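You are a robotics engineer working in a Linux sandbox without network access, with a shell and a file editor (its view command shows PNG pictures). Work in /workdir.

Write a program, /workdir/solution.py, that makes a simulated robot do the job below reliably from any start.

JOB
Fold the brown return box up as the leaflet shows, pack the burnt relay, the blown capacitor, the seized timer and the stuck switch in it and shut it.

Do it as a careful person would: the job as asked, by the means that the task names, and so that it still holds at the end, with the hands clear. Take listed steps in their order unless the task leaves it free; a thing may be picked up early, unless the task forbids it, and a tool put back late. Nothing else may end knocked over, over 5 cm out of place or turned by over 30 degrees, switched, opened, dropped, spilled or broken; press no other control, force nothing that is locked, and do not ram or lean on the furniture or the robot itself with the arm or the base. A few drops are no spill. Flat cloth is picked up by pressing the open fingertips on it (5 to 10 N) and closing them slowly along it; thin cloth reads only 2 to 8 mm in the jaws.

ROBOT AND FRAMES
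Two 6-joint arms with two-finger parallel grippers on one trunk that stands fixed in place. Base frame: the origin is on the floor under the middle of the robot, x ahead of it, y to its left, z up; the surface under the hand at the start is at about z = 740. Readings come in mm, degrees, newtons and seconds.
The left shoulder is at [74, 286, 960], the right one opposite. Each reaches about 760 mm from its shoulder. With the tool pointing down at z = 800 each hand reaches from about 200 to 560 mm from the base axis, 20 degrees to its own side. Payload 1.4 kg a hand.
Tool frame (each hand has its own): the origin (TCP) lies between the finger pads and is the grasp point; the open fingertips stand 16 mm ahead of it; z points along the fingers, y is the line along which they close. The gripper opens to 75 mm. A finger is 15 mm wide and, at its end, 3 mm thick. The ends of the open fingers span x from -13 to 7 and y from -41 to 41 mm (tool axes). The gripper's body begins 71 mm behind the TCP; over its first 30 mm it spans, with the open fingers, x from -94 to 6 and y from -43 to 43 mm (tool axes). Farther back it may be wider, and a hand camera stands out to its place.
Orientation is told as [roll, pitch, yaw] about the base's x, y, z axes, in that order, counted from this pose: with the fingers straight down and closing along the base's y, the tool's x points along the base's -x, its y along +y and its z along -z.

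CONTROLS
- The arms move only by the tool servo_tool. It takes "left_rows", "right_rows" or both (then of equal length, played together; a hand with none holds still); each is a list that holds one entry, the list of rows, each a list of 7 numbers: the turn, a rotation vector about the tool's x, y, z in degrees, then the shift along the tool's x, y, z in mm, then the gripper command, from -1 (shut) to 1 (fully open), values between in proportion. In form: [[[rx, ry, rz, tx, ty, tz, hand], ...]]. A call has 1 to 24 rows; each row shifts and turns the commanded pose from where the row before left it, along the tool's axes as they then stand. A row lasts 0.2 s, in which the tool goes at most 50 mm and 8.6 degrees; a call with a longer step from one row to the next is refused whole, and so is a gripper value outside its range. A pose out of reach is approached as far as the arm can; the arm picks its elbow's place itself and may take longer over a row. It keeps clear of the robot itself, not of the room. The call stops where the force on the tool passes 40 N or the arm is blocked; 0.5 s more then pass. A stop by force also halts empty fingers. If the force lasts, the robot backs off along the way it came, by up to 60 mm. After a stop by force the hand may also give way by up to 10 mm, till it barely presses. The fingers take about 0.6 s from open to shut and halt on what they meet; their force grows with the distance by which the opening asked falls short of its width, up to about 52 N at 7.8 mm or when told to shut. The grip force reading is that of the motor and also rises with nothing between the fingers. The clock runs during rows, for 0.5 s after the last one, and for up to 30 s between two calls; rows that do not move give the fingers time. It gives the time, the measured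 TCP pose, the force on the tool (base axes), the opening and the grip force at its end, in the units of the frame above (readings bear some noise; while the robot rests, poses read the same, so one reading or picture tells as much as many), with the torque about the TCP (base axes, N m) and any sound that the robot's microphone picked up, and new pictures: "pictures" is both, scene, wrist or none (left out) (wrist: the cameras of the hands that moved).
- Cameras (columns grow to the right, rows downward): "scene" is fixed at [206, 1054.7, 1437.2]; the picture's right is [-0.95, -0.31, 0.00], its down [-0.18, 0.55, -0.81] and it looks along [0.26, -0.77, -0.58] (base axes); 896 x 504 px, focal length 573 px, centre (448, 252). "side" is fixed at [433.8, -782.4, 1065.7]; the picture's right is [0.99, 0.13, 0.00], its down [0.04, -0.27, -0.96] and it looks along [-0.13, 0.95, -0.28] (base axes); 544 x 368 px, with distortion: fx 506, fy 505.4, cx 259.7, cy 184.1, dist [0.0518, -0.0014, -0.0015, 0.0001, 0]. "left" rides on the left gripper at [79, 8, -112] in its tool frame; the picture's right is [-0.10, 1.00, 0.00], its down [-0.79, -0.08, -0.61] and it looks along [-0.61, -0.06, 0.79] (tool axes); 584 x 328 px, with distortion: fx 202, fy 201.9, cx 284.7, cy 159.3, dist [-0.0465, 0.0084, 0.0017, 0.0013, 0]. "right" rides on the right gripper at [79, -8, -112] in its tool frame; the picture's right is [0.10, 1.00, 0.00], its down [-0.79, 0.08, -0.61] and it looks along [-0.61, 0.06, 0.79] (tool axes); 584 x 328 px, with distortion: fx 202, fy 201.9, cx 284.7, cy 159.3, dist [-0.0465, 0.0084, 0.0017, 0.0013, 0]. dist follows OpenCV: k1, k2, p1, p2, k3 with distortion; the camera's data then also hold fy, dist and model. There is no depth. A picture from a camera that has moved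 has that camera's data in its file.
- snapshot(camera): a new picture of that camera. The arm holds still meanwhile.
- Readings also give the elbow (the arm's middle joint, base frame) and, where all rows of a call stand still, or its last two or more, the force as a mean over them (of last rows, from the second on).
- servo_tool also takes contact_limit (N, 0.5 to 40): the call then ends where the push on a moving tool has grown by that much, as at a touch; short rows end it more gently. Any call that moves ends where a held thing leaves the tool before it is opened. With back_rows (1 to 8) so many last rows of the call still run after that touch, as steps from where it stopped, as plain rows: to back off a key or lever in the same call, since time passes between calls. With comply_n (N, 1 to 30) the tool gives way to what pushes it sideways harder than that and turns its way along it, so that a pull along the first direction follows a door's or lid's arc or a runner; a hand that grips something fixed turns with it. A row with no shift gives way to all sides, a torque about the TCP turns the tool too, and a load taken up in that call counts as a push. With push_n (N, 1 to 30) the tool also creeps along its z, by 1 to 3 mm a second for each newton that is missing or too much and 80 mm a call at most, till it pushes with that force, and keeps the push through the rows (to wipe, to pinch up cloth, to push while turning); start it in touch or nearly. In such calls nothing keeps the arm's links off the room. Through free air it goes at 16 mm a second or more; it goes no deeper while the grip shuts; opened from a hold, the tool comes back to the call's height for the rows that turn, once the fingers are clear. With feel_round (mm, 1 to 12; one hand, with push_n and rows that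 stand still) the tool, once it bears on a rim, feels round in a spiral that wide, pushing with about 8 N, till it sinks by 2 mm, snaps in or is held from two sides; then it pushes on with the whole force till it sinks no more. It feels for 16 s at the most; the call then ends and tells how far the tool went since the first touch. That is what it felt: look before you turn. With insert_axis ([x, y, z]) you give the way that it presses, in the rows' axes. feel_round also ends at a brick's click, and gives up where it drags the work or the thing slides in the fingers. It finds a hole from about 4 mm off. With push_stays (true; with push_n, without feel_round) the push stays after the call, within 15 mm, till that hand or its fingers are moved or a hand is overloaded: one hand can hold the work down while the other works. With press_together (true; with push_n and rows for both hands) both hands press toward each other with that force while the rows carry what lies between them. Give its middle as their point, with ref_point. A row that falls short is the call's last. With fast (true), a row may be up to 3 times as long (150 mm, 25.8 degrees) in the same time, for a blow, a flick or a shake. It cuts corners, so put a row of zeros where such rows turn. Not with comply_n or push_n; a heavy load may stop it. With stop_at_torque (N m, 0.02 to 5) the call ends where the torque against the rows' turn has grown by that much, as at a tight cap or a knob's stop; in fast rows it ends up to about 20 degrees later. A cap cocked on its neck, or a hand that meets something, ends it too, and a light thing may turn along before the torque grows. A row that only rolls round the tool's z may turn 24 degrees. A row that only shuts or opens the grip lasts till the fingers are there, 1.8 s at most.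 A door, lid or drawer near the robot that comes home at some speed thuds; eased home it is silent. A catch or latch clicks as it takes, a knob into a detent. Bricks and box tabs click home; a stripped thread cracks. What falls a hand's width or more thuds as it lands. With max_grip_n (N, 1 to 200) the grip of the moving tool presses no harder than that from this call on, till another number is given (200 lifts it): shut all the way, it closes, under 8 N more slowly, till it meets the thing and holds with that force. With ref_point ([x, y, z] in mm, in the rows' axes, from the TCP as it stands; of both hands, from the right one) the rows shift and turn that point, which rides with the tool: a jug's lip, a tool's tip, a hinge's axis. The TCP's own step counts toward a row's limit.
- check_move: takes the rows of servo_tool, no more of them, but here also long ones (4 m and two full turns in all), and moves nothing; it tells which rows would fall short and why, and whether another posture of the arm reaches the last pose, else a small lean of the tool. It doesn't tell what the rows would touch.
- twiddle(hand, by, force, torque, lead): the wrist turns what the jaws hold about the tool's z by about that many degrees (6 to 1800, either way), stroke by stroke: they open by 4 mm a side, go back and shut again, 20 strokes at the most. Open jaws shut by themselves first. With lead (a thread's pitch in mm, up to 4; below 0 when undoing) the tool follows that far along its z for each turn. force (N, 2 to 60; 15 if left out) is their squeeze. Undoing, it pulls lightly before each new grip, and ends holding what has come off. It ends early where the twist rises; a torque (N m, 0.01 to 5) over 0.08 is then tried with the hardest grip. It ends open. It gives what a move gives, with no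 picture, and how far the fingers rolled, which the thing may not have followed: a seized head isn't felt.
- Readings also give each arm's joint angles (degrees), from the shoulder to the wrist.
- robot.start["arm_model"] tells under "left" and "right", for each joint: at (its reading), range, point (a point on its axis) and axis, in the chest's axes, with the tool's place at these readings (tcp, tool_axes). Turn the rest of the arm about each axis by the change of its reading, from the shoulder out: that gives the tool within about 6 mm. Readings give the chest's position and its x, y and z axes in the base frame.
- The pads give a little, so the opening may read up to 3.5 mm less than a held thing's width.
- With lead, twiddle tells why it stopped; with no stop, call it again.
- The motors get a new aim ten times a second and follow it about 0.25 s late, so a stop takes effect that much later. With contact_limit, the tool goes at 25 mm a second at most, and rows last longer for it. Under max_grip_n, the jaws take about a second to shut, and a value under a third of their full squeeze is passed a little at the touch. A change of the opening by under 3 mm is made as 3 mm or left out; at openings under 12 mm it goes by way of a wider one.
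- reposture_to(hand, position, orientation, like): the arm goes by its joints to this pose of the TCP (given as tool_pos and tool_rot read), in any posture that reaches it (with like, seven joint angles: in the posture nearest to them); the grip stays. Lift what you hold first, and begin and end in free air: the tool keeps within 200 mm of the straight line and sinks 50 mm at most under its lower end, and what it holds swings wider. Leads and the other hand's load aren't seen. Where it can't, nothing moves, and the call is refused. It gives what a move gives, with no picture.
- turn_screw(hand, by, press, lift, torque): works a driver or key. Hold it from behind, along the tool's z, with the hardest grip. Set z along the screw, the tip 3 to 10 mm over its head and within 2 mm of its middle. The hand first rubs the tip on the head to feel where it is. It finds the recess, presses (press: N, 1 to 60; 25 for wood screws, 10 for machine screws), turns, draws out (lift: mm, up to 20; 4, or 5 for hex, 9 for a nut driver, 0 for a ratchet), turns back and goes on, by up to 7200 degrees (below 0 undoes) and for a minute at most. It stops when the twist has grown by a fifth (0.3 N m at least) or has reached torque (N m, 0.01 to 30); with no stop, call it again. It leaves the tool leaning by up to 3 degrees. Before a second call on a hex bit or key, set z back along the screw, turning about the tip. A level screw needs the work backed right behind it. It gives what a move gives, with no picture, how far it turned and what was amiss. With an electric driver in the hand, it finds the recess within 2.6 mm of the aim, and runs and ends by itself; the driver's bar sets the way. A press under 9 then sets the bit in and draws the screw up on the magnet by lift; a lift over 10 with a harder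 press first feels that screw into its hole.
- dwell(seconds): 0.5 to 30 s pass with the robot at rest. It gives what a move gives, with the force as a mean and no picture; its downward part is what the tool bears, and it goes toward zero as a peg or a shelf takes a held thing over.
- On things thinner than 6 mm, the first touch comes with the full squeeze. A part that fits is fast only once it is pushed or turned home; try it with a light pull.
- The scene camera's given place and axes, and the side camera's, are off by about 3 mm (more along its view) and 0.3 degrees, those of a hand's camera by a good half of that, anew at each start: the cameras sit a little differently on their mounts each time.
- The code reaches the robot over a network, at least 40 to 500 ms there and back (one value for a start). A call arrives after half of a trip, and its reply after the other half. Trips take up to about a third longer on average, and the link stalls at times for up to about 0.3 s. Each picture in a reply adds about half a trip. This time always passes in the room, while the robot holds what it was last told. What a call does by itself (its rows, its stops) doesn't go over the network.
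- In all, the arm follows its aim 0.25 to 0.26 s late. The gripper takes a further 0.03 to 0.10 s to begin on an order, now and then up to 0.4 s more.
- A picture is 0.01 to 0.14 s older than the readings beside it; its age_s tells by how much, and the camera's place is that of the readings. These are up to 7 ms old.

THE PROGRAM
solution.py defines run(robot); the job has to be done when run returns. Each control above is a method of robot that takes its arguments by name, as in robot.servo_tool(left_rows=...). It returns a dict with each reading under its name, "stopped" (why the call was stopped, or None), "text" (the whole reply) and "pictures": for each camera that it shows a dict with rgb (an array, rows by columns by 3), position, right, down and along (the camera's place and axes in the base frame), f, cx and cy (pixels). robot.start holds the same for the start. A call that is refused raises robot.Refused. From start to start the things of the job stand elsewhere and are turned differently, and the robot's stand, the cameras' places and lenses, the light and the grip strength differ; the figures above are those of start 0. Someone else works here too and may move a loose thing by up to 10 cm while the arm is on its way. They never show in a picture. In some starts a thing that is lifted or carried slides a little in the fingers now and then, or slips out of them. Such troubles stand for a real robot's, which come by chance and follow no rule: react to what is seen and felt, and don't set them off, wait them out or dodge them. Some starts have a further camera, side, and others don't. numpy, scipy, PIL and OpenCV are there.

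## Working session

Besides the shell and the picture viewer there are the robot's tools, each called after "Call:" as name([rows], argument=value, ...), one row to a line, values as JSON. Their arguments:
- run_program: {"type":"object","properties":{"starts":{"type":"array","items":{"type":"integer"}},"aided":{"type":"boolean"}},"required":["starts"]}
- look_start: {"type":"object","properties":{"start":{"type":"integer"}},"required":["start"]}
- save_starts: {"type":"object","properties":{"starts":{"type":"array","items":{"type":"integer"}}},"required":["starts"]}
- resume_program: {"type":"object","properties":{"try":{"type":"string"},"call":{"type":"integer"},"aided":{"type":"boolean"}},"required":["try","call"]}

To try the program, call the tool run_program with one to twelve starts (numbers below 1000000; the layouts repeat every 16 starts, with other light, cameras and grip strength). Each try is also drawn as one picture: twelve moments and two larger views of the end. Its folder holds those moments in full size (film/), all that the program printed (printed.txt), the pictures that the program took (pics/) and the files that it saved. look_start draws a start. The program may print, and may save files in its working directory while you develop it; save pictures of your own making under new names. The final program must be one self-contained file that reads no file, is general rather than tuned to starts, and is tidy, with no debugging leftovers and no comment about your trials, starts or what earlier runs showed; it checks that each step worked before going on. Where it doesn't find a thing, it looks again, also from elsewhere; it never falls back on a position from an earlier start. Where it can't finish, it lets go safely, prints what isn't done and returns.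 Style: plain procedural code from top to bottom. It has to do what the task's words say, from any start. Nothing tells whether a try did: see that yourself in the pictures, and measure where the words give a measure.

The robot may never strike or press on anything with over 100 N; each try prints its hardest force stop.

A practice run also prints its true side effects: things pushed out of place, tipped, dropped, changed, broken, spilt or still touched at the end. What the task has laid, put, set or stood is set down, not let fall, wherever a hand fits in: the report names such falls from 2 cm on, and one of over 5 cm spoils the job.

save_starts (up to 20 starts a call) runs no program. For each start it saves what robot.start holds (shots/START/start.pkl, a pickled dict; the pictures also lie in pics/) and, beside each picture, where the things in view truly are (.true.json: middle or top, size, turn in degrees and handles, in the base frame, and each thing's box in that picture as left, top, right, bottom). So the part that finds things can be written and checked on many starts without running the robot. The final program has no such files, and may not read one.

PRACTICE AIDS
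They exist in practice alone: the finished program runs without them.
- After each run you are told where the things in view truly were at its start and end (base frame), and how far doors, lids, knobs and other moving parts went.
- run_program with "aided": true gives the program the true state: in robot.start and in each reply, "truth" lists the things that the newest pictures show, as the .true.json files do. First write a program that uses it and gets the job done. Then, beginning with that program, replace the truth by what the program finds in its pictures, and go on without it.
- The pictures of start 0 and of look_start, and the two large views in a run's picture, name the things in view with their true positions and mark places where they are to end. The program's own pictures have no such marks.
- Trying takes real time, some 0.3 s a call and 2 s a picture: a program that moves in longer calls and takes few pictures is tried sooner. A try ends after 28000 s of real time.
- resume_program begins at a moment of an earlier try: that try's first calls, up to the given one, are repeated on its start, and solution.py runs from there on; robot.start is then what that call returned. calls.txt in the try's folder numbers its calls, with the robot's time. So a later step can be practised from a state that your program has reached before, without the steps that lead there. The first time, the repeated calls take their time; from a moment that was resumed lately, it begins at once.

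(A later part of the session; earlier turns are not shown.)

Call:
run_program(starts=[225,249,253,227,260,262,264,268,263,266,258,271], aided=true)

```text
start 225: the program ran to its end; ended at 1039 s after 483 calls; force stops 0; side effects: none; picture: runs/076_start225/film.png
truly, at the start (base frame, mm): brown return box middle [501.0, 103.0, 741.0], turned 3.0 degrees; burnt relay middle [472.0, -161.0, 750.0], turned 86.0 degrees; brown return box inside top [501.0, 104.0, 743.0], turned 3.0 degrees; blown capacitor middle [412.0, -331.0, 750.0], turned -109.0 degrees; seized timer middle [698.0, -195.0, 751.0], turned 71.0 degrees; stuck switch middle [430.0, -251.0, 750.0], turned 54.0 degrees; brown return box left side middle [385.0, 97.0, 741.0], turned to 0.0 degrees (shut 90.0, open 0.0); brown return box left back ear middle [381.0, 203.0, 741.0], turned to 0.0 degrees (shut 90.0, open 0.0); brown return box left front ear middle [390.0, -10.0, 741.0], turned to -0.0 degrees (shut 90.0, open 0.0); brown return box back wall middle [496.0, 209.0, 741.0], turned to -0.0 degrees (shut 90.0, open 0.0); brown return box front wall middle [506.0, -3.0, 741.0], turned to -0.0 degrees (shut 90.0, open 0.0); brown return box left lid wing middle [386.0, 308.0, 741.0], turned to 0.0 degrees (shut 90.0, open 0.0); brown return box wall top middle [507.0, -31.0, 741.0], turned to -0.0 degrees (shut 90.0, open 0.0); brown return box inner wall middle [509.0, -59.0, 741.0], turned to 0.0 degrees (shut 90.0, open 0.0); brown return box lid middle [492.0, 310.0, 741.0], turned to 0.0 degrees (shut 90.0, open 0.0); brown return box right side middle [617.0, 108.0, 741.0], turned to 0.0 degrees (shut 90.0, open 0.0)
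truly, at the end (base frame, mm): brown return box middle [384.0, -172.0, 741.0], turned 2.0 degrees; burnt relay middle [341.0, -140.0, 753.0], turned 2.0 degrees; brown return box inside top [384.0, -170.0, 743.0], turned 2.0 degrees; blown capacitor middle [424.0, -196.0, 753.0], turned 2.0 degrees; seized timer middle [424.0, -135.0, 754.0], turned 90.0 degrees; stuck switch middle [351.0, -198.0, 753.0], turned 2.0 degrees; brown return box left front ear middle [325.0, -252.0, 766.0], turned to 89.6 degrees (shut 90.0, open 0.0); brown return box wall top middle [387.0, -250.0, 791.0], turned to 87.9 degrees (shut 90.0, open 0.0); brown return box front wall middle [387.0, -254.0, 766.0], turned to 89.4 degrees (shut 90.0, open 0.0); brown return box inner wall middle [386.0, -247.0, 767.0], turned to 91.5 degrees (shut 90.0, open 0.0); brown return box lid flap middle [386.0, -242.0, 764.0], turned to 84.6 degrees (shut 90.0, open 0.0); brown return box left side middle [293.0, -175.0, 766.0], turned to 90.9 degrees (shut 90.0, open 0.0); brown return box left lid wing middle [298.0, -170.0, 768.0], turned to 94.4 degrees (shut 90.0, open 0.0); brown return box right front ear middle [449.0, -248.0, 766.0], turned to 89.6 degrees (shut 90.0, open 0.0); brown return box lid middle [384.0, -165.0, 787.0], turned to 94.9 degrees (shut 90.0, open 0.0); brown return box left back ear middle [318.0, -96.0, 766.0], turned to 89.5 degrees (shut 90.0, open 0.0)
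truly, parts that move: brown return box left side turns from 90 (shut) to 0 (open) degrees: 0 at the start, 0 to 160.9 on the way, 90.9 at the end; brown return box left back ear turns from 90 (shut) to 0 (open) degrees: 0 at the start, -78.1 to 172 on the way, 89.5 at the end; brown return box left front ear turns from 90 (shut) to 0 (open) degrees: -0 at the start, -78.2 to 172 on the way, 89.6 at the end; brown return box back wall turns from 90 (shut) to 0 (open) degrees: -0 at the start, -0 to 90.6 on the way, 87.6 at the end; brown return box front wall turns from 90 (shut) to 0 (open) degrees: -0 at the start, -1.5 to 90.6 on the way, 89.4 at the end; brown return box left lid wing turns from 90 (shut) to 0 (open) degrees: 0 at the start, 0 to 172 on the way, 94.4 at the end; brown return box wall top turns from 90 (shut) to 0 (open) degrees: -0 at the start, -0 to 98.1 on the way, 87.9 at the end; brown return box inner wall turns from 90 (shut) to 0 (open) degrees: 0 at the start, 0 to 110.5 on the way, 91.5 at the end
The box is folded, packed and shut.
0:0/0s 1:0/239s 2:101/22s 3:112/21s 4:123/54s 5:153/53s 6:182/49s 7:202/39s 8:217/48s 9:237/35s 10:252/111s 11:304/15s 12:313/51s 13:340/52s 14:365/50s 15:389/22s 16:399/101s 17:451/66s  real 3433

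start 249: the program ran to its end; ended at 1161 s after 484 calls; force stops 0; side effects: none; picture: runs/076_start249/film.png
truly, at the start (base frame, mm): brown return box middle [347.0, 311.0, 741.0], turned -97.0 degrees; burnt relay middle [203.0, 123.0, 750.0], turned 79.0 degrees; brown return box inside top [349.0, 311.0, 743.0], turned -97.0 degrees; blown capacitor middle [440.0, -155.0, 750.0], turned -32.0 degrees; seized timer middle [348.0, 54.0, 751.0], turned 68.0 degrees; stuck switch middle [312.0, -46.0, 750.0], turned 175.0 degrees; brown return box front wall middle [242.0, 325.0, 741.0], turned to -0.0 degrees (shut 90.0, open 0.0); brown return box wall top middle [214.0, 329.0, 741.0], turned to -0.0 degrees (shut 90.0, open 0.0); brown return box right front ear middle [225.0, 210.0, 741.0], turned to -0.0 degrees (shut 90.0, open 0.0); brown return box inner wall middle [187.0, 332.0, 741.0], turned to 0.0 degrees (shut 90.0, open 0.0); brown return box right side middle [332.0, 196.0, 741.0], turned to 0.0 degrees (shut 90.0, open 0.0); brown return box left front ear middle [256.0, 440.0, 741.0], turned to -0.0 degrees (shut 90.0, open 0.0); brown return box left side middle [362.0, 426.0, 741.0], turned to 0.0 degrees (shut 90.0, open 0.0); brown return box back wall middle [452.0, 297.0, 741.0], turned to -0.0 degrees (shut 90.0, open 0.0); brown return box right back ear middle [437.0, 182.0, 741.0], turned to 0.0 degrees (shut 90.0, open 0.0); brown return box left back ear middle [467.0, 412.0, 741.0], turned to 0.0 degrees (shut 90.0, open 0.0)
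truly, at the end (base frame, mm): brown return box middle [392.0, -180.0, 741.0], turned -6.0 degrees; burnt relay middle [420.0, -213.0, 753.0], turned -5.0 degrees; brown return box inside top [392.0, -178.0, 743.0], turned -6.0 degrees; blown capacitor middle [347.0, -207.0, 753.0], turned -5.0 degrees; seized timer middle [428.0, -155.0, 754.0], turned -6.0 degrees; stuck switch middle [352.0, -146.0, 753.0], turned 85.0 degrees; brown return box left front ear middle [322.0, -251.0, 766.0], turned to 89.6 degrees (shut 90.0, open 0.0); brown return box wall top middle [384.0, -258.0, 790.0], turned to 93.6 degrees (shut 90.0, open 0.0); brown return box front wall middle [384.0, -261.0, 766.0], turned to 89.4 degrees (shut 90.0, open 0.0); brown return box inner wall middle [385.0, -254.0, 766.0], turned to 85.6 degrees (shut 90.0, open 0.0); brown return box lid flap middle [385.0, -250.0, 764.0], turned to 85.0 degrees (shut 90.0, open 0.0); brown return box left side middle [301.0, -170.0, 766.0], turned to 89.7 degrees (shut 90.0, open 0.0); brown return box left lid wing middle [308.0, -166.0, 768.0], turned to 94.7 degrees (shut 90.0, open 0.0); brown return box right front ear middle [446.0, -264.0, 765.0], turned to 89.6 degrees (shut 90.0, open 0.0); brown return box lid middle [393.0, -173.0, 787.0], turned to 94.7 degrees (shut 90.0, open 0.0); brown return box left back ear middle [336.0, -96.0, 766.0], turned to 90.7 degrees (shut 90.0, open 0.0)
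truly, parts that move: brown return box front wall turns from 90 (shut) to 0 (open) degrees: -0 at the start, -0 to 90.9 on the way, 89.4 at the end; brown return box wall top turns from 90 (shut) to 0 (open) degrees: -0 at the start, -0.1 to 98.5 on the way, 93.6 at the end; brown return box right front ear turns from 90 (shut) to 0 (open) degrees: -0 at the start, -78.9 to 172 on the way, 89.6 at the end; brown return box inner wall turns from 90 (shut) to 0 (open) degrees: 0 at the start, 0 to 110.4 on the way, 85.6 at the end; brown return box right side turns from 90 (shut) to 0 (open) degrees: 0 at the start, 0 to 161.8 on the way, 91.4 at the end; brown return box left front ear turns from 90 (shut) to 0 (open) degrees: -0 at the start, -78.9 to 172 on the way, 89.6 at the end; brown return box left side turns from 90 (shut) to 0 (open) degrees: 0 at the start, 0 to 162.1 on the way, 89.7 at the end; brown return box back wall turns from 90 (shut) to 0 (open) degrees: -0 at the start, -0 to 90.7 on the way, 87.7 at the end
The box is folded, packed and shut.
0:0/0s 1:0/242s 2:89/24s 3:100/24s 4:111/89s 5:155/62s 6:184/40s 7:199/40s 8:214/39s 9:229/39s 10:244/137s 11:302/17s 12:311/57s 13:336/60s 14:363/57s 15:387/28s 16:397/112s 17:451/79s  real 3776

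start 253: the program ran to its end; ended at 1083 s after 499 calls; force stops 0; side effects: none; picture: runs/076_start253/film.png
truly, at the start (base frame, mm): brown return box middle [308.0, 142.0, 741.0], turned -97.0 degrees; burnt relay middle [357.0, -78.0, 750.0], turned -112.0 degrees; brown return box inside top [310.0, 142.0, 743.0], turned -97.0 degrees; blown capacitor middle [322.0, -308.0, 750.0], turned 19.0 degrees; seized timer middle [426.0, -158.0, 751.0], turned 77.0 degrees; stuck switch middle [455.0, -299.0, 750.0], turned 106.0 degrees; brown return box right side middle [293.0, 27.0, 741.0], turned to 0.0 degrees (shut 90.0, open 0.0); brown return box back wall middle [413.0, 129.0, 741.0], turned to -0.0 degrees (shut 90.0, open 0.0); brown return box right back ear middle [398.0, 14.0, 741.0], turned to 0.0 degrees (shut 90.0, open 0.0); brown return box front wall middle [203.0, 156.0, 741.0], turned to -0.0 degrees (shut 90.0, open 0.0); brown return box left side middle [323.0, 258.0, 741.0], turned to 0.0 degrees (shut 90.0, open 0.0); brown return box right front ear middle [187.0, 41.0, 741.0], turned to -0.0 degrees (shut 90.0, open 0.0); brown return box wall top middle [175.0, 159.0, 741.0], turned to -0.0 degrees (shut 90.0, open 0.0); brown return box left back ear middle [428.0, 244.0, 741.0], turned to 0.0 degrees (shut 90.0, open 0.0); brown return box inner wall middle [148.0, 163.0, 741.0], turned to -0.0 degrees (shut 90.0, open 0.0); brown return box left front ear middle [216.0, 271.0, 741.0], turned to -0.0 degrees (shut 90.0, open 0.0)
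truly, at the end (base frame, mm): brown return box middle [388.0, -164.0, 741.0], turned -8.0 degrees; burnt relay middle [345.0, -131.0, 753.0], turned 173.0 degrees; brown return box inside top [388.0, -163.0, 743.0], turned -8.0 degrees; blown capacitor middle [419.0, -199.0, 753.0], turned -9.0 degrees; seized timer middle [418.0, -142.0, 754.0], turned -8.0 degrees; stuck switch middle [337.0, -195.0, 753.0], turned 172.0 degrees; brown return box left front ear middle [316.0, -234.0, 765.0], turned to 89.6 degrees (shut 90.0, open 0.0); brown return box wall top middle [377.0, -242.0, 791.0], turned to 87.6 degrees (shut 90.0, open 0.0); brown return box front wall middle [377.0, -245.0, 766.0], turned to 89.4 degrees (shut 90.0, open 0.0); brown return box inner wall middle [378.0, -238.0, 767.0], turned to 91.6 degrees (shut 90.0, open 0.0); brown return box lid flap middle [378.0, -234.0, 764.0], turned to 84.8 degrees (shut 90.0, open 0.0); brown return box right front ear middle [439.0, -250.0, 765.0], turned to 89.6 degrees (shut 90.0, open 0.0); brown return box left side middle [297.0, -152.0, 766.0], turned to 91.5 degrees (shut 90.0, open 0.0); brown return box left lid wing middle [303.0, -148.0, 768.0], turned to 92.2 degrees (shut 90.0, open 0.0); brown return box lid middle [388.0, -157.0, 787.0], turned to 94.9 degrees (shut 90.0, open 0.0); leaflet middle [584.0, 498.0, 873.0], turned -89.0 degrees
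truly, parts that move: brown return box right side turns from 90 (shut) to 0 (open) degrees: 0 at the start, -0.1 to 161.3 on the way, 91.1 at the end; brown return box back wall turns from 90 (shut) to 0 (open) degrees: -0 at the start, -0 to 90.5 on the way, 87.6 at the end; brown return box right back ear turns from 90 (shut) to 0 (open) degrees: 0 at the start, -78.9 to 172 on the way, 89.5 at the end; brown return box front wall turns from 90 (shut) to 0 (open) degrees: -0 at the start, -0.3 to 90.6 on the way, 89.4 at the end; brown return box left side turns from 90 (shut) to 0 (open) degrees: 0 at the start, 0 to 160.5 on the way, 91.5 at the end; brown return box right front ear turns from 90 (shut) to 0 (open) degrees: -0 at the start, -78.9 to 172 on the way, 89.6 at the end; brown return box wall top turns from 90 (shut) to 0 (open) degrees: -0 at the start, -0 to 98 on the way, 87.6 at the end; brown return box left back ear turns from 90 (shut) to 0 (open) degrees: 0 at the start, -76.9 to 172 on the way, 89.5 at the end
Trouble when trying to shut the lid: the lid does not stay shut.
The box is folded, packed and shut.
0:0/0s 1:0/157s 2:67/22s 3:78/21s 4:89/54s 5:118/53s 6:147/36s 7:162/34s 8:177/33s 9:192/35s 10:207/104s 11:257/16s 12:267/49s 13:293/70s 14:329/51s 15:354/25s 16:364/97s 17:415/213s  real 3730

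start 227: the program ran to its end; ended at 1009 s after 513 calls; force stops 0; side effects: none; picture: runs/076_start227/film.png
truly, at the start (base frame, mm): brown return box middle [396.0, 269.0, 741.0], turned -72.0 degrees; burnt relay middle [429.0, -23.0, 750.0], turned 74.0 degrees; brown return box inside top [397.0, 269.0, 743.0], turned -72.0 degrees; blown capacitor middle [494.0, -51.0, 750.0], turned -79.0 degrees; seized timer middle [365.0, -216.0, 751.0], turned 179.0 degrees; stuck switch middle [517.0, 78.0, 750.0], turned -93.0 degrees; brown return box left side middle [360.0, 379.0, 741.0], turned to 0.0 degrees (shut 90.0, open 0.0); brown return box front wall middle [294.0, 236.0, 741.0], turned to -0.0 degrees (shut 90.0, open 0.0); brown return box left front ear middle [258.0, 347.0, 741.0], turned to -0.0 degrees (shut 90.0, open 0.0); brown return box wall top middle [268.0, 228.0, 741.0], turned to -0.0 degrees (shut 90.0, open 0.0); brown return box back wall middle [497.0, 301.0, 741.0], turned to -0.0 degrees (shut 90.0, open 0.0); brown return box inner wall middle [242.0, 220.0, 741.0], turned to -0.0 degrees (shut 90.0, open 0.0); brown return box left back ear middle [461.0, 411.0, 741.0], turned to 0.0 degrees (shut 90.0, open 0.0); brown return box right side middle [431.0, 158.0, 741.0], turned to 0.0 degrees (shut 90.0, open 0.0); brown return box right front ear middle [328.0, 125.0, 741.0], turned to -0.0 degrees (shut 90.0, open 0.0); brown return box right back ear middle [531.0, 190.0, 741.0], turned to 0.0 degrees (shut 90.0, open 0.0)
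truly, at the end (base frame, mm): brown return box middle [397.0, -159.0, 741.0], turned 11.0 degrees; burnt relay middle [375.0, -128.0, 753.0], turned 100.0 degrees; brown return box inside top [397.0, -157.0, 743.0], turned 11.0 degrees; blown capacitor middle [448.0, -113.0, 753.0], turned -172.0 degrees; seized timer middle [442.0, -182.0, 754.0], turned -78.0 degrees; stuck switch middle [362.0, -196.0, 753.0], turned -169.0 degrees; brown return box left front ear middle [351.0, -248.0, 766.0], turned to 89.6 degrees (shut 90.0, open 0.0); brown return box wall top middle [412.0, -236.0, 790.0], turned to 92.4 degrees (shut 90.0, open 0.0); brown return box left side middle [307.0, -177.0, 766.0], turned to 89.6 degrees (shut 90.0, open 0.0); brown return box left lid wing middle [312.0, -172.0, 768.0], turned to 92.7 degrees (shut 90.0, open 0.0); brown return box front wall middle [413.0, -239.0, 766.0], turned to 89.4 degrees (shut 90.0, open 0.0); brown return box inner wall middle [412.0, -232.0, 766.0], turned to 86.7 degrees (shut 90.0, open 0.0); brown return box lid flap middle [411.0, -228.0, 764.0], turned to 85.5 degrees (shut 90.0, open 0.0); brown return box lid middle [396.0, -153.0, 787.0], turned to 94.3 degrees (shut 90.0, open 0.0); brown return box right front ear middle [473.0, -224.0, 766.0], turned to 89.6 degrees (shut 90.0, open 0.0); brown return box left back ear middle [319.0, -95.0, 766.0], turned to 89.5 degrees (shut 90.0, open 0.0)
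truly, parts that move: brown return box left side turns from 90 (shut) to 0 (open) degrees: 0 at the start, 0 to 161.2 on the way, 89.6 at the end; brown return box front wall turns from 90 (shut) to 0 (open) degrees: -0 at the start, -0.3 to 90.9 on the way, 89.4 at the end; brown return box left front ear turns from 90 (shut) to 0 (open) degrees: -0 at the start, -78.9 to 172 on the way, 89.6 at the end; brown return box wall top turns from 90 (shut) to 0 (open) degrees: -0 at the start, -0 to 96.7 on the way, 92.4 at the end; brown return box back wall turns from 90 (shut) to 0 (open) degrees: -0 at the start, -0 to 90.5 on the way, 88.2 at the end; brown return box inner wall turns from 90 (shut) to 0 (open) degrees: -0 at the start, -0 to 111.2 on the way, 86.7 at the end; brown return box left back ear turns from 90 (shut) to 0 (open) degrees: 0 at the start, -78.9 to 163.3 on the way, 89.5 at the end; brown return box right side turns from 90 (shut) to 0 (open) degrees: 0 at the start, -0.2 to 162.1 on the way, 91 at the end
Trouble when trying to shut the lid: the lid does not stay shut.
The box is folded, packed and shut.
0:0/0s 1:0/135s 2:62/20s 3:73/19s 4:84/50s 5:113/50s 6:142/38s 7:159/34s 8:174/33s 9:189/33s 10:204/103s 11:255/14s 12:264/47s 13:290/55s 14:321/48s 15:346/21s 16:356/92s 17:408/204s  real 3593

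start 260: the program ran to its end; ended at 1015 s after 482 calls; force stops 0; side effects: none; picture: runs/076_start260/film.png
truly, at the start (base frame, mm): brown return box middle [395.0, 129.0, 741.0], turned -90.0 degrees; burnt relay middle [224.0, -179.0, 750.0], turned 71.0 degrees; brown return box inside top [397.0, 129.0, 743.0], turned -90.0 degrees; blown capacitor middle [380.0, -103.0, 750.0], turned -75.0 degrees; seized timer middle [334.0, -288.0, 751.0], turned -14.0 degrees; stuck switch middle [219.0, -88.0, 750.0], turned -77.0 degrees; brown return box front wall middle [289.0, 128.0, 741.0], turned to -0.0 degrees (shut 90.0, open 0.0); brown return box right front ear middle [289.0, 12.0, 741.0], turned to -0.0 degrees (shut 90.0, open 0.0); brown return box wall top middle [261.0, 128.0, 741.0], turned to -0.0 degrees (shut 90.0, open 0.0); brown return box right side middle [396.0, 13.0, 741.0], turned to 0.0 degrees (shut 90.0, open 0.0); brown return box inner wall middle [233.0, 128.0, 741.0], turned to 0.0 degrees (shut 90.0, open 0.0); brown return box left front ear middle [287.0, 244.0, 741.0], turned to -0.0 degrees (shut 90.0, open 0.0); brown return box back wall middle [501.0, 130.0, 741.0], turned to -0.0 degrees (shut 90.0, open 0.0); brown return box left side middle [394.0, 245.0, 741.0], turned to 0.0 degrees (shut 90.0, open 0.0); brown return box right back ear middle [502.0, 14.0, 741.0], turned to 0.0 degrees (shut 90.0, open 0.0); brown return box left back ear middle [500.0, 246.0, 741.0], turned to 0.0 degrees (shut 90.0, open 0.0)
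truly, at the end (base frame, mm): brown return box middle [391.0, -174.0, 741.0], turned 6.0 degrees; burnt relay middle [360.0, -210.0, 753.0], turned -172.0 degrees; brown return box inside top [391.0, -173.0, 743.0], turned 6.0 degrees; blown capacitor middle [360.0, -142.0, 753.0], turned -173.0 degrees; seized timer middle [434.0, -196.0, 754.0], turned -84.0 degrees; stuck switch middle [426.0, -139.0, 753.0], turned -171.0 degrees; brown return box left front ear middle [337.0, -259.0, 766.0], turned to 89.6 degrees (shut 90.0, open 0.0); brown return box wall top middle [399.0, -253.0, 791.0], turned to 90.2 degrees (shut 90.0, open 0.0); brown return box front wall middle [400.0, -256.0, 766.0], turned to 89.4 degrees (shut 90.0, open 0.0); brown return box left side middle [300.0, -184.0, 766.0], turned to 90.0 degrees (shut 90.0, open 0.0); brown return box inner wall middle [399.0, -249.0, 766.0], turned to 89.0 degrees (shut 90.0, open 0.0); brown return box lid flap middle [398.0, -244.0, 764.0], turned to 84.8 degrees (shut 90.0, open 0.0); brown return box left lid wing middle [305.0, -179.0, 768.0], turned to 93.9 degrees (shut 90.0, open 0.0); brown return box lid middle [390.0, -167.0, 787.0], turned to 94.9 degrees (shut 90.0, open 0.0); brown return box right front ear middle [461.0, -246.0, 765.0], turned to 89.6 degrees (shut 90.0, open 0.0); brown return box left back ear middle [319.0, -103.0, 766.0], turned to 89.4 degrees (shut 90.0, open 0.0)
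truly, parts that move: brown return box front wall turns from 90 (shut) to 0 (open) degrees: -0 at the start, -0 to 90.7 on the way, 89.4 at the end; brown return box right front ear turns from 90 (shut) to 0 (open) degrees: -0 at the start, -78.9 to 172 on the way, 89.6 at the end; brown return box wall top turns from 90 (shut) to 0 (open) degrees: -0 at the start, -0.1 to 98.4 on the way, 90.2 at the end; brown return box right side turns from 90 (shut) to 0 (open) degrees: 0 at the start, 0 to 161.9 on the way, 91.5 at the end; brown return box inner wall turns from 90 (shut) to 0 (open) degrees: 0 at the start, 0 to 110 on the way, 89 at the end; brown return box left front ear turns from 90 (shut) to 0 (open) degrees: -0 at the start, -78.9 to 149.8 on the way, 89.6 at the end; brown return box back wall turns from 90 (shut) to 0 (open) degrees: -0 at the start, -0 to 90.5 on the way, 87.6 at the end; brown return box left side turns from 90 (shut) to 0 (open) degrees: 0 at the start, 0 to 161.4 on the way, 90 at the end
The box is folded, packed and shut.
0:0/0s 1:0/201s 2:85/27s 3:96/21s 4:107/55s 5:137/54s 6:166/40s 7:183/34s 8:198/36s 9:213/37s 10:228/116s 11:285/16s 12:294/50s 13:319/52s 14:348/50s 15:373/24s 16:383/121s 17:446/70s  real 3396

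start 262: the program ran to its end; ended at 1182 s after 533 calls; force stops 0; side effects: none; picture: runs/076_start262/film.png
truly, at the start (base frame, mm): brown return box middle [305.0, 264.0, 741.0], turned -109.0 degrees; burnt relay middle [305.0, -261.0, 750.0], turned 165.0 degrees; brown return box inside top [307.0, 264.0, 743.0], turned -109.0 degrees; blown capacitor middle [446.0, -33.0, 750.0], turned -112.0 degrees; seized timer middle [455.0, -112.0, 751.0], turned 8.0 degrees; stuck switch middle [277.0, -183.0, 750.0], turned 63.0 degrees; brown return box right side middle [268.0, 154.0, 741.0], turned to 0.0 degrees (shut 90.0, open 0.0); brown return box right back ear middle [368.0, 121.0, 741.0], turned to 0.0 degrees (shut 90.0, open 0.0); brown return box back wall middle [406.0, 230.0, 741.0], turned to -0.0 degrees (shut 90.0, open 0.0); brown return box right front ear middle [166.0, 189.0, 741.0], turned to -0.0 degrees (shut 90.0, open 0.0); brown return box right lid wing middle [471.0, 96.0, 741.0], turned to 0.0 degrees (shut 90.0, open 0.0); brown return box front wall middle [205.0, 299.0, 741.0], turned to -0.0 degrees (shut 90.0, open 0.0); brown return box lid middle [502.0, 198.0, 741.0], turned to 0.0 degrees (shut 90.0, open 0.0); brown return box wall top middle [178.0, 308.0, 741.0], turned to -0.0 degrees (shut 90.0, open 0.0); brown return box inner wall middle [153.0, 316.0, 741.0], turned to -0.0 degrees (shut 90.0, open 0.0); brown return box left side middle [343.0, 374.0, 741.0], turned to 0.0 degrees (shut 90.0, open 0.0)
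truly, at the end (base frame, mm): brown return box middle [384.0, -196.0, 741.0], turned -11.0 degrees; burnt relay middle [414.0, -227.0, 753.0], turned -102.0 degrees; brown return box inside top [384.0, -194.0, 743.0], turned -11.0 degrees; blown capacitor middle [347.0, -154.0, 753.0], turned 168.0 degrees; seized timer middle [428.0, -165.0, 754.0], turned -10.0 degrees; stuck switch middle [343.0, -216.0, 753.0], turned -12.0 degrees; brown return box left front ear middle [309.0, -261.0, 765.0], turned to 89.6 degrees (shut 90.0, open 0.0); brown return box wall top middle [369.0, -273.0, 791.0], turned to 86.6 degrees (shut 90.0, open 0.0); brown return box front wall middle [369.0, -276.0, 766.0], turned to 89.4 degrees (shut 90.0, open 0.0); brown return box inner wall middle [370.0, -269.0, 767.0], turned to 92.8 degrees (shut 90.0, open 0.0); brown return box lid flap middle [371.0, -265.0, 764.0], turned to 87.0 degrees (shut 90.0, open 0.0); brown return box left side middle [294.0, -179.0, 766.0], turned to 91.5 degrees (shut 90.0, open 0.0); brown return box left lid wing middle [300.0, -177.0, 768.0], turned to 94.4 degrees (shut 90.0, open 0.0); brown return box lid middle [385.0, -190.0, 787.0], turned to 92.9 degrees (shut 90.0, open 0.0); brown return box right lid wing middle [468.0, -208.0, 768.0], turned to 94.2 degrees (shut 90.0, open 0.0); brown return box right side middle [474.0, -212.0, 766.0], turned to 89.5 degrees (shut 90.0, open 0.0)
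truly, parts that move: brown return box right side turns from 90 (shut) to 0 (open) degrees: 0 at the start, 0 to 161.4 on the way, 89.5 at the end; brown return box right back ear turns from 90 (shut) to 0 (open) degrees: 0 at the start, -78.9 to 166.2 on the way, 89.6 at the end; brown return box back wall turns from 90 (shut) to 0 (open) degrees: -0 at the start, -0 to 90.6 on the way, 89.6 at the end; brown return box right front ear turns from 90 (shut) to 0 (open) degrees: -0 at the start, -78.9 to 172 on the way, 89.6 at the end; brown return box right lid wing turns from 90 (shut) to 0 (open) degrees: 0 at the start, 0 to 172 on the way, 94.2 at the end; brown return box front wall turns from 90 (shut) to 0 (open) degrees: -0 at the start, -0 to 90.6 on the way, 89.4 at the end; brown return box lid turns from 90 (shut) to 0 (open) degrees: 0 at the start, -1.4 to 92.9 on the way, 92.9 at the end; brown return box wall top turns from 90 (shut) to 0 (open) degrees: -0 at the start, -0 to 98.2 on the way, 86.6 at the end
Trouble when trying to clear the table: the box was lost from sight.
Trouble when trying to clear the table: the box has been moved.
Trouble when trying to clear the table: the box has been moved.
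The box is folded, packed and shut.
0:0/0s 1:0/338s 2:127/26s 3:138/21s 4:149/109s 5:207/59s 6:236/38s 7:251/35s 8:266/37s 9:281/35s 10:296/102s 11:346/17s 12:356/50s 13:383/53s 14:410/53s 15:436/25s 16:446/108s 17:499/63s  real 3770

start 264: the program ran to its end; ended at 1039 s after 497 calls; force stops 0; side effects: none; picture: runs/076_start264/film.png
truly, at the start (base frame, mm): brown return box middle [312.0, 97.0, 741.0], turned -94.0 degrees; burnt relay middle [457.0, -112.0, 750.0], turned 40.0 degrees; brown return box inside top [314.0, 97.0, 743.0], turned -94.0 degrees; blown capacitor middle [372.0, -146.0, 750.0], turned 150.0 degrees; seized timer middle [378.0, -219.0, 751.0], turned -89.0 degrees; stuck switch middle [259.0, -134.0, 750.0], turned 139.0 degrees; brown return box front wall middle [206.0, 106.0, 741.0], turned to -0.0 degrees (shut 90.0, open 0.0); brown return box wall top middle [178.0, 108.0, 741.0], turned to -0.0 degrees (shut 90.0, open 0.0); brown return box right side middle [303.0, -18.0, 741.0], turned to 0.0 degrees (shut 90.0, open 0.0); brown return box right front ear middle [196.0, -10.0, 741.0], turned to -0.0 degrees (shut 90.0, open 0.0); brown return box inner wall middle [151.0, 110.0, 741.0], turned to -0.0 degrees (shut 90.0, open 0.0); brown return box left side middle [321.0, 213.0, 741.0], turned to 0.0 degrees (shut 90.0, open 0.0); brown return box left front ear middle [214.0, 221.0, 741.0], turned to -0.0 degrees (shut 90.0, open 0.0); brown return box right back ear middle [409.0, -26.0, 741.0], turned to 0.0 degrees (shut 90.0, open 0.0); brown return box back wall middle [418.0, 89.0, 741.0], turned to -0.0 degrees (shut 90.0, open 0.0); brown return box left back ear middle [426.0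, 205.0, 741.0], turned to 0.0 degrees (shut 90.0, open 0.0)
truly, at the end (base frame, mm): brown return box middle [386.0, -184.0, 741.0], turned -2.0 degrees; burnt relay middle [342.0, -212.0, 753.0], turned -4.0 degrees; brown return box inside top [386.0, -182.0, 743.0], turned -2.0 degrees; blown capacitor middle [421.0, -141.0, 753.0], turned 89.0 degrees; seized timer middle [427.0, -215.0, 754.0], turned -94.0 degrees; stuck switch middle [349.0, -150.0, 753.0], turned -4.0 degrees; brown return box left front ear middle [321.0, -259.0, 765.0], turned to 89.6 degrees (shut 90.0, open 0.0); brown return box wall top middle [382.0, -262.0, 791.0], turned to 89.1 degrees (shut 90.0, open 0.0); brown return box front wall middle [382.0, -265.0, 766.0], turned to 89.4 degrees (shut 90.0, open 0.0); brown return box inner wall middle [382.0, -258.0, 766.0], turned to 90.1 degrees (shut 90.0, open 0.0); brown return box lid flap middle [383.0, -254.0, 764.0], turned to 84.8 degrees (shut 90.0, open 0.0); brown return box left side middle [295.0, -180.0, 766.0], turned to 91.5 degrees (shut 90.0, open 0.0); brown return box left lid wing middle [300.0, -175.0, 768.0], turned to 93.1 degrees (shut 90.0, open 0.0); brown return box right front ear middle [444.0, -265.0, 766.0], turned to 89.6 degrees (shut 90.0, open 0.0); brown return box lid middle [386.0, -176.0, 787.0], turned to 94.8 degrees (shut 90.0, open 0.0); brown return box left back ear middle [326.0, -102.0, 765.0], turned to 89.5 degrees (shut 90.0, open 0.0)
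truly, parts that move: brown return box front wall turns from 90 (shut) to 0 (open) degrees: -0 at the start, -0.1 to 90.6 on the way, 89.4 at the end; brown return box wall top turns from 90 (shut) to 0 (open) degrees: -0 at the start, -0 to 98 on the way, 89.1 at the end; brown return box right side turns from 90 (shut) to 0 (open) degrees: 0 at the start, -0.1 to 161.3 on the way, 90.7 at the end; brown return box right front ear turns from 90 (shut) to 0 (open) degrees: -0 at the start, -78.9 to 172 on the way, 89.6 at the end; brown return box inner wall turns from 90 (shut) to 0 (open) degrees: -0 at the start, -0 to 110.8 on the way, 90.1 at the end; brown return box left side turns from 90 (shut) to 0 (open) degrees: 0 at the start, 0 to 161.9 on the way, 91.5 at the end; brown return box left front ear turns from 90 (shut) to 0 (open) degrees: -0 at the start, -78.9 to 172 on the way, 89.6 at the end; brown return box right back ear turns from 90 (shut) to 0 (open) degrees: 0 at the start, -78.9 to 0.4 on the way, -40.9 at the end
The box is folded, packed and shut.
0:0/0s 1:0/172s 2:81/22s 3:92/22s 4:103/52s 5:132/56s 6:161/40s 7:178/55s 8:201/23s 9:211/37s 10:226/112s 11:277/17s 12:286/51s 13:313/53s 14:339/85s 15:380/26s 16:390/138s 17:463/66s  real 3453

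start 268: the program ran to its end; ended at 1163 s after 502 calls; force stops 0; side effects: none; picture: runs/076_start268/film.png
truly, at the start (base frame, mm): brown return box middle [482.0, 32.0, 741.0], turned -162.0 degrees; burnt relay middle [267.0, -26.0, 750.0], turned 99.0 degrees; brown return box inside top [483.0, 31.0, 743.0], turned -162.0 degrees; blown capacitor middle [252.0, -307.0, 750.0], turned 177.0 degrees; seized timer middle [395.0, -328.0, 751.0], turned 80.0 degrees; stuck switch middle [311.0, -240.0, 750.0], turned 14.0 degrees; brown return box right front ear middle [339.0, 99.0, 741.0], turned to -0.0 degrees (shut 90.0, open 0.0); brown return box right side middle [372.0, -3.0, 741.0], turned to 0.0 degrees (shut 90.0, open 0.0); brown return box right back ear middle [404.0, -104.0, 741.0], turned to 0.0 degrees (shut 90.0, open 0.0); brown return box right lid wing middle [446.0, -200.0, 741.0], turned to 0.0 degrees (shut 90.0, open 0.0); brown return box front wall middle [450.0, 134.0, 741.0], turned to -0.0 degrees (shut 90.0, open 0.0); brown return box wall top middle [441.0, 160.0, 741.0], turned to -0.0 degrees (shut 90.0, open 0.0); brown return box inner wall middle [433.0, 186.0, 741.0], turned to 0.0 degrees (shut 90.0, open 0.0); brown return box back wall middle [515.0, -69.0, 741.0], turned to -0.0 degrees (shut 90.0, open 0.0); brown return box lid middle [546.0, -165.0, 741.0], turned to 0.0 degrees (shut 90.0, open 0.0); brown return box lid flap middle [575.0, -257.0, 741.0], turned to 0.0 degrees (shut 90.0, open 0.0)
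truly, at the end (base frame, mm): brown return box middle [392.0, -189.0, 741.0], turned -3.0 degrees; burnt relay middle [345.0, -159.0, 753.0], turned -6.0 degrees; brown return box inside top [392.0, -187.0, 743.0], turned -3.0 degrees; blown capacitor middle [430.0, -165.0, 753.0], turned 174.0 degrees; seized timer middle [423.0, -219.0, 754.0], turned -4.0 degrees; stuck switch middle [352.0, -222.0, 753.0], turned -6.0 degrees; brown return box left front ear middle [325.0, -263.0, 766.0], turned to 89.6 degrees (shut 90.0, open 0.0); brown return box wall top middle [387.0, -267.0, 790.0], turned to 91.3 degrees (shut 90.0, open 0.0); brown return box front wall middle [387.0, -270.0, 766.0], turned to 89.4 degrees (shut 90.0, open 0.0); brown return box inner wall middle [387.0, -263.0, 766.0], turned to 87.9 degrees (shut 90.0, open 0.0); brown return box lid flap middle [388.0, -259.0, 764.0], turned to 84.8 degrees (shut 90.0, open 0.0); brown return box left side middle [301.0, -183.0, 766.0], turned to 90.5 degrees (shut 90.0, open 0.0); brown return box left lid wing middle [307.0, -179.0, 768.0], turned to 94.5 degrees (shut 90.0, open 0.0); brown return box right front ear middle [449.0, -270.0, 765.0], turned to 89.6 degrees (shut 90.0, open 0.0); brown return box lid middle [392.0, -181.0, 787.0], turned to 94.9 degrees (shut 90.0, open 0.0); brown return box left back ear middle [333.0, -106.0, 766.0], turned to 89.5 degrees (shut 90.0, open 0.0)
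truly, parts that move: brown return box right front ear turns from 90 (shut) to 0 (open) degrees: -0 at the start, -78.6 to 172 on the way, 89.6 at the end; brown return box right side turns from 90 (shut) to 0 (open) degrees: 0 at the start, 0 to 161.1 on the way, 91.2 at the end; brown return box right back ear turns from 90 (shut) to 0 (open) degrees: 0 at the start, -78.6 to 163.8 on the way, 89.5 at the end; brown return box right lid wing turns from 90 (shut) to 0 (open) degrees: 0 at the start, 0 to 172 on the way, 94 at the end; brown return box front wall turns from 90 (shut) to 0 (open) degrees: -0 at the start, -0.1 to 90.6 on the way, 89.4 at the end; brown return box wall top turns from 90 (shut) to 0 (open) degrees: -0 at the start, -0.1 to 98.3 on the way, 91.3 at the end; brown return box inner wall turns from 90 (shut) to 0 (open) degrees: 0 at the start, 0 to 110 on the way, 87.9 at the end; brown return box back wall turns from 90 (shut) to 0 (open) degrees: -0 at the start, -0 to 90.5 on the way, 87.6 at the end
The box is folded, packed and shut.
0:0/0s 1:0/270s 2:100/35s 3:116/22s 4:127/86s 5:171/60s 6:201/44s 7:218/37s 8:233/37s 9:248/38s 10:263/119s 11:317/16s 12:326/54s 13:352/56s 14:378/52s 15:402/26s 16:412/129s 17:472/70s  real 3730

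start 263: the program ran to its end; ended at 1111 s after 544 calls; force stops 0; side effects: none; picture: runs/076_start263/film.png
truly, at the start (base frame, mm): brown return box middle [387.0, 219.0, 741.0], turned -3.0 degrees; burnt relay middle [337.0, -135.0, 750.0], turned -179.0 degrees; brown return box inside top [387.0, 220.0, 743.0], turned -3.0 degrees; blown capacitor middle [487.0, -4.0, 750.0], turned 29.0 degrees; seized timer middle [271.0, 2.0, 751.0], turned 177.0 degrees; stuck switch middle [182.0, 100.0, 750.0], turned -120.0 degrees; brown return box inner wall middle [377.0, 57.0, 741.0], turned to 0.0 degrees (shut 90.0, open 0.0); brown return box left front ear middle [265.0, 118.0, 741.0], turned to -0.0 degrees (shut 90.0, open 0.0); brown return box wall top middle [379.0, 85.0, 741.0], turned to -0.0 degrees (shut 90.0, open 0.0); brown return box left side middle [271.0, 225.0, 741.0], turned to 0.0 degrees (shut 90.0, open 0.0); brown return box front wall middle [380.0, 113.0, 741.0], turned to -0.0 degrees (shut 90.0, open 0.0); brown return box left back ear middle [277.0, 331.0, 741.0], turned to 0.0 degrees (shut 90.0, open 0.0); brown return box back wall middle [393.0, 325.0, 741.0], turned to -0.0 degrees (shut 90.0, open 0.0); brown return box left lid wing middle [293.0, 435.0, 741.0], turned to 0.0 degrees (shut 90.0, open 0.0); brown return box lid middle [399.0, 426.0, 741.0], turned to 0.0 degrees (shut 90.0, open 0.0); brown return box right side middle [503.0, 212.0, 741.0], turned to 0.0 degrees (shut 90.0, open 0.0)
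truly, at the end (base frame, mm): brown return box middle [390.0, -154.0, 741.0], turned 10.0 degrees; burnt relay middle [418.0, -117.0, 753.0], turned -166.0 degrees; brown return box inside top [390.0, -153.0, 743.0], turned 10.0 degrees; blown capacitor middle [354.0, -188.0, 753.0], turned 14.0 degrees; seized timer middle [348.0, -122.0, 754.0], turned 104.0 degrees; brown return box left front ear middle [344.0, -243.0, 765.0], turned to 89.6 degrees (shut 90.0, open 0.0); brown return box wall top middle [404.0, -232.0, 790.0], turned to 93.2 degrees (shut 90.0, open 0.0); brown return box left side middle [301.0, -171.0, 766.0], turned to 91.1 degrees (shut 90.0, open 0.0); brown return box front wall middle [405.0, -235.0, 766.0], turned to 89.4 degrees (shut 90.0, open 0.0); brown return box left lid wing middle [305.0, -165.0, 768.0], turned to 93.5 degrees (shut 90.0, open 0.0); brown return box inner wall middle [404.0, -228.0, 766.0], turned to 86.0 degrees (shut 90.0, open 0.0); brown return box lid flap middle [403.0, -223.0, 764.0], turned to 84.8 degrees (shut 90.0, open 0.0); brown return box lid middle [389.0, -148.0, 787.0], turned to 94.9 degrees (shut 90.0, open 0.0); brown return box right front ear middle [466.0, -220.0, 766.0], turned to 89.6 degrees (shut 90.0, open 0.0); brown return box left back ear middle [314.0, -89.0, 765.0], turned to 89.5 degrees (shut 90.0, open 0.0); brown return box back wall middle [376.0, -73.0, 766.0], turned to 87.6 degrees (shut 90.0, open 0.0)
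truly, parts that move: brown return box inner wall turns from 90 (shut) to 0 (open) degrees: 0 at the start, 0 to 108.9 on the way, 86 at the end; brown return box left front ear turns from 90 (shut) to 0 (open) degrees: -0 at the start, -75.5 to 171.3 on the way, 89.6 at the end; brown return box wall top turns from 90 (shut) to 0 (open) degrees: -0 at the start, -0 to 98.4 on the way, 93.2 at the end; brown return box left side turns from 90 (shut) to 0 (open) degrees: 0 at the start, 0 to 160.2 on the way, 91.1 at the end; brown return box front wall turns from 90 (shut) to 0 (open) degrees: -0 at the start, -0.2 to 90.6 on the way, 89.4 at the end; brown return box left back ear turns from 90 (shut) to 0 (open) degrees: 0 at the start, -75.5 to 170.4 on the way, 89.5 at the end; brown return box back wall turns from 90 (shut) to 0 (open) degrees: -0 at the start, -0 to 90.6 on the way, 87.6 at the end; brown return box left lid wing turns from 90 (shut) to 0 (open) degrees: 0 at the start, 0 to 172 on the way, 93.5 at the end
The box is folded, packed and shut.
0:0/0s 1:0/372s 2:164/36s 3:180/19s 4:191/49s 5:220/52s 6:249/36s 7:264/33s 8:279/35s 9:294/34s 10:309/104s 11:360/14s 12:369/46s 13:394/48s 14:421/44s 15:445/21s 16:455/94s 17:509/64s  real 3584

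start 266: the program ran to its end; ended at 1033 s after 464 calls; force stops 0; side effects: none; picture: runs/076_start266/film.png
truly, at the start (base frame, mm): brown return box middle [404.0, 145.0, 741.0], turned -76.0 degrees; burnt relay middle [551.0, -207.0, 750.0], turned -131.0 degrees; brown return box inside top [405.0, 145.0, 743.0], turned -76.0 degrees; blown capacitor middle [293.0, -161.0, 750.0], turned 160.0 degrees; seized timer middle [460.0, -104.0, 751.0], turned -51.0 degrees; stuck switch middle [608.0, -135.0, 750.0], turned 171.0 degrees; brown return box inner wall middle [247.0, 106.0, 741.0], turned to -0.0 degrees (shut 90.0, open 0.0); brown return box wall top middle [273.0, 113.0, 741.0], turned to -0.0 degrees (shut 90.0, open 0.0); brown return box front wall middle [300.0, 119.0, 741.0], turned to -0.0 degrees (shut 90.0, open 0.0); brown return box right front ear middle [327.0, 6.0, 741.0], turned to -0.0 degrees (shut 90.0, open 0.0); brown return box left front ear middle [272.0, 232.0, 741.0], turned to -0.0 degrees (shut 90.0, open 0.0); brown return box right side middle [431.0, 32.0, 741.0], turned to 0.0 degrees (shut 90.0, open 0.0); brown return box left side middle [376.0, 257.0, 741.0], turned to 0.0 degrees (shut 90.0, open 0.0); brown return box back wall middle [507.0, 170.0, 741.0], turned to -0.0 degrees (shut 90.0, open 0.0); brown return box right back ear middle [534.0, 57.0, 741.0], turned to 0.0 degrees (shut 90.0, open 0.0); brown return box left back ear middle [479.0, 282.0, 741.0], turned to 0.0 degrees (shut 90.0, open 0.0)
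truly, at the end (base frame, mm): brown return box middle [384.0, -182.0, 741.0], turned -1.0 degrees; burnt relay middle [335.0, -215.0, 753.0], turned -178.0 degrees; brown return box inside top [384.0, -180.0, 743.0], turned -1.0 degrees; blown capacitor middle [330.0, -155.0, 753.0], turned 94.0 degrees; seized timer middle [413.0, -154.0, 754.0], turned 0.0 degrees; stuck switch middle [412.0, -210.0, 753.0], turned -178.0 degrees; brown return box left front ear middle [322.0, -259.0, 765.0], turned to 89.6 degrees (shut 90.0, open 0.0); brown return box wall top middle [384.0, -260.0, 791.0], turned to 90.1 degrees (shut 90.0, open 0.0); brown return box front wall middle [384.0, -264.0, 766.0], turned to 89.4 degrees (shut 90.0, open 0.0); brown return box inner wall middle [384.0, -256.0, 766.0], turned to 89.1 degrees (shut 90.0, open 0.0); brown return box lid flap middle [384.0, -252.0, 764.0], turned to 84.8 degrees (shut 90.0, open 0.0); brown return box left side middle [294.0, -181.0, 766.0], turned to 91.5 degrees (shut 90.0, open 0.0); brown return box left lid wing middle [299.0, -176.0, 768.0], turned to 93.5 degrees (shut 90.0, open 0.0); brown return box right front ear middle [445.0, -261.0, 765.0], turned to 89.6 degrees (shut 90.0, open 0.0); brown return box lid middle [385.0, -175.0, 787.0], turned to 94.9 degrees (shut 90.0, open 0.0); brown return box left back ear middle [322.0, -103.0, 765.0], turned to 89.5 degrees (shut 90.0, open 0.0)
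truly, parts that move: brown return box inner wall turns from 90 (shut) to 0 (open) degrees: -0 at the start, -0 to 110.1 on the way, 89.1 at the end; brown return box wall top turns from 90 (shut) to 0 (open) degrees: -0 at the start, -0.1 to 98.7 on the way, 90.1 at the end; brown return box front wall turns from 90 (shut) to 0 (open) degrees: -0 at the start, -1.1 to 90.6 on the way, 89.4 at the end; brown return box right front ear turns from 90 (shut) to 0 (open) degrees: -0 at the start, -41.6 to 165.7 on the way, 89.6 at the end; brown return box left front ear turns from 90 (shut) to 0 (open) degrees: -0 at the start, -78.9 to 172 on the way, 89.6 at the end; brown return box right side turns from 90 (shut) to 0 (open) degrees: 0 at the start, -0.1 to 151 on the way, 91.5 at the end; brown return box left side turns from 90 (shut) to 0 (open) degrees: 0 at the start, 0 to 161.9 on the way, 91.5 at the end; brown return box back wall turns from 90 (shut) to 0 (open) degrees: -0 at the start, -0 to 90.5 on the way, 87.6 at the end
The box is folded, packed and shut.
0:0/0s 1:0/153s 2:65/33s 3:80/22s 4:91/59s 5:121/60s 6:150/38s 7:165/39s 8:180/38s 9:195/39s 10:210/122s 11:265/18s 12:275/65s 13:308/54s 14:334/55s 15:360/24s 16:370/124s 17:430/78s  real 3485

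start 258: the program ran to its end; ended at 1099 s after 489 calls; force stops 0; side effects: none; picture: runs/076_start258/film.png
truly, at the start (base frame, mm): brown return box middle [365.0, 168.0, 741.0], turned -93.0 degrees; burnt relay middle [273.0, -108.0, 750.0], turned -148.0 degrees; brown return box inside top [366.0, 168.0, 743.0], turned -93.0 degrees; blown capacitor middle [329.0, -195.0, 750.0], turned -169.0 degrees; seized timer middle [500.0, -142.0, 751.0], turned 125.0 degrees; stuck switch middle [399.0, -243.0, 750.0], turned 108.0 degrees; brown return box right front ear middle [252.0, 57.0, 741.0], turned to -0.0 degrees (shut 90.0, open 0.0); brown return box right side middle [359.0, 52.0, 741.0], turned to 0.0 degrees (shut 90.0, open 0.0); brown return box front wall middle [258.0, 173.0, 741.0], turned to -0.0 degrees (shut 90.0, open 0.0); brown return box wall top middle [231.0, 174.0, 741.0], turned to -0.0 degrees (shut 90.0, open 0.0); brown return box inner wall middle [203.0, 175.0, 741.0], turned to 0.0 degrees (shut 90.0, open 0.0); brown return box right back ear middle [465.0, 47.0, 741.0], turned to 0.0 degrees (shut 90.0, open 0.0); brown return box back wall middle [471.0, 163.0, 741.0], turned to -0.0 degrees (shut 90.0, open 0.0); brown return box left front ear middle [263.0, 289.0, 741.0], turned to -0.0 degrees (shut 90.0, open 0.0); brown return box left side middle [370.0, 284.0, 741.0], turned to 0.0 degrees (shut 90.0, open 0.0); brown return box right lid wing middle [570.0, 52.0, 741.0], turned to 0.0 degrees (shut 90.0, open 0.0)
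truly, at the end (base frame, mm): brown return box middle [389.0, -181.0, 741.0], turned -1.0 degrees; burnt relay middle [351.0, -149.0, 753.0], turned -92.0 degrees; brown return box inside top [389.0, -179.0, 743.0], turned -1.0 degrees; blown capacitor middle [352.0, -213.0, 753.0], turned 178.0 degrees; seized timer middle [430.0, -154.0, 754.0], turned 178.0 degrees; stuck switch middle [429.0, -213.0, 753.0], turned -1.0 degrees; brown return box left front ear middle [326.0, -259.0, 766.0], turned to 89.6 degrees (shut 90.0, open 0.0); brown return box wall top middle [388.0, -260.0, 791.0], turned to 90.3 degrees (shut 90.0, open 0.0); brown return box front wall middle [388.0, -263.0, 766.0], turned to 89.4 degrees (shut 90.0, open 0.0); brown return box inner wall middle [388.0, -256.0, 766.0], turned to 88.9 degrees (shut 90.0, open 0.0); brown return box lid flap middle [388.0, -251.0, 764.0], turned to 84.8 degrees (shut 90.0, open 0.0); brown return box left side middle [297.0, -180.0, 766.0], turned to 89.7 degrees (shut 90.0, open 0.0); brown return box left lid wing middle [303.0, -175.0, 768.0], turned to 93.5 degrees (shut 90.0, open 0.0); brown return box right front ear middle [450.0, -260.0, 765.0], turned to 89.6 degrees (shut 90.0, open 0.0); brown return box lid middle [389.0, -174.0, 787.0], turned to 94.9 degrees (shut 90.0, open 0.0); brown return box left back ear middle [326.0, -102.0, 766.0], turned to 89.4 degrees (shut 90.0, open 0.0)
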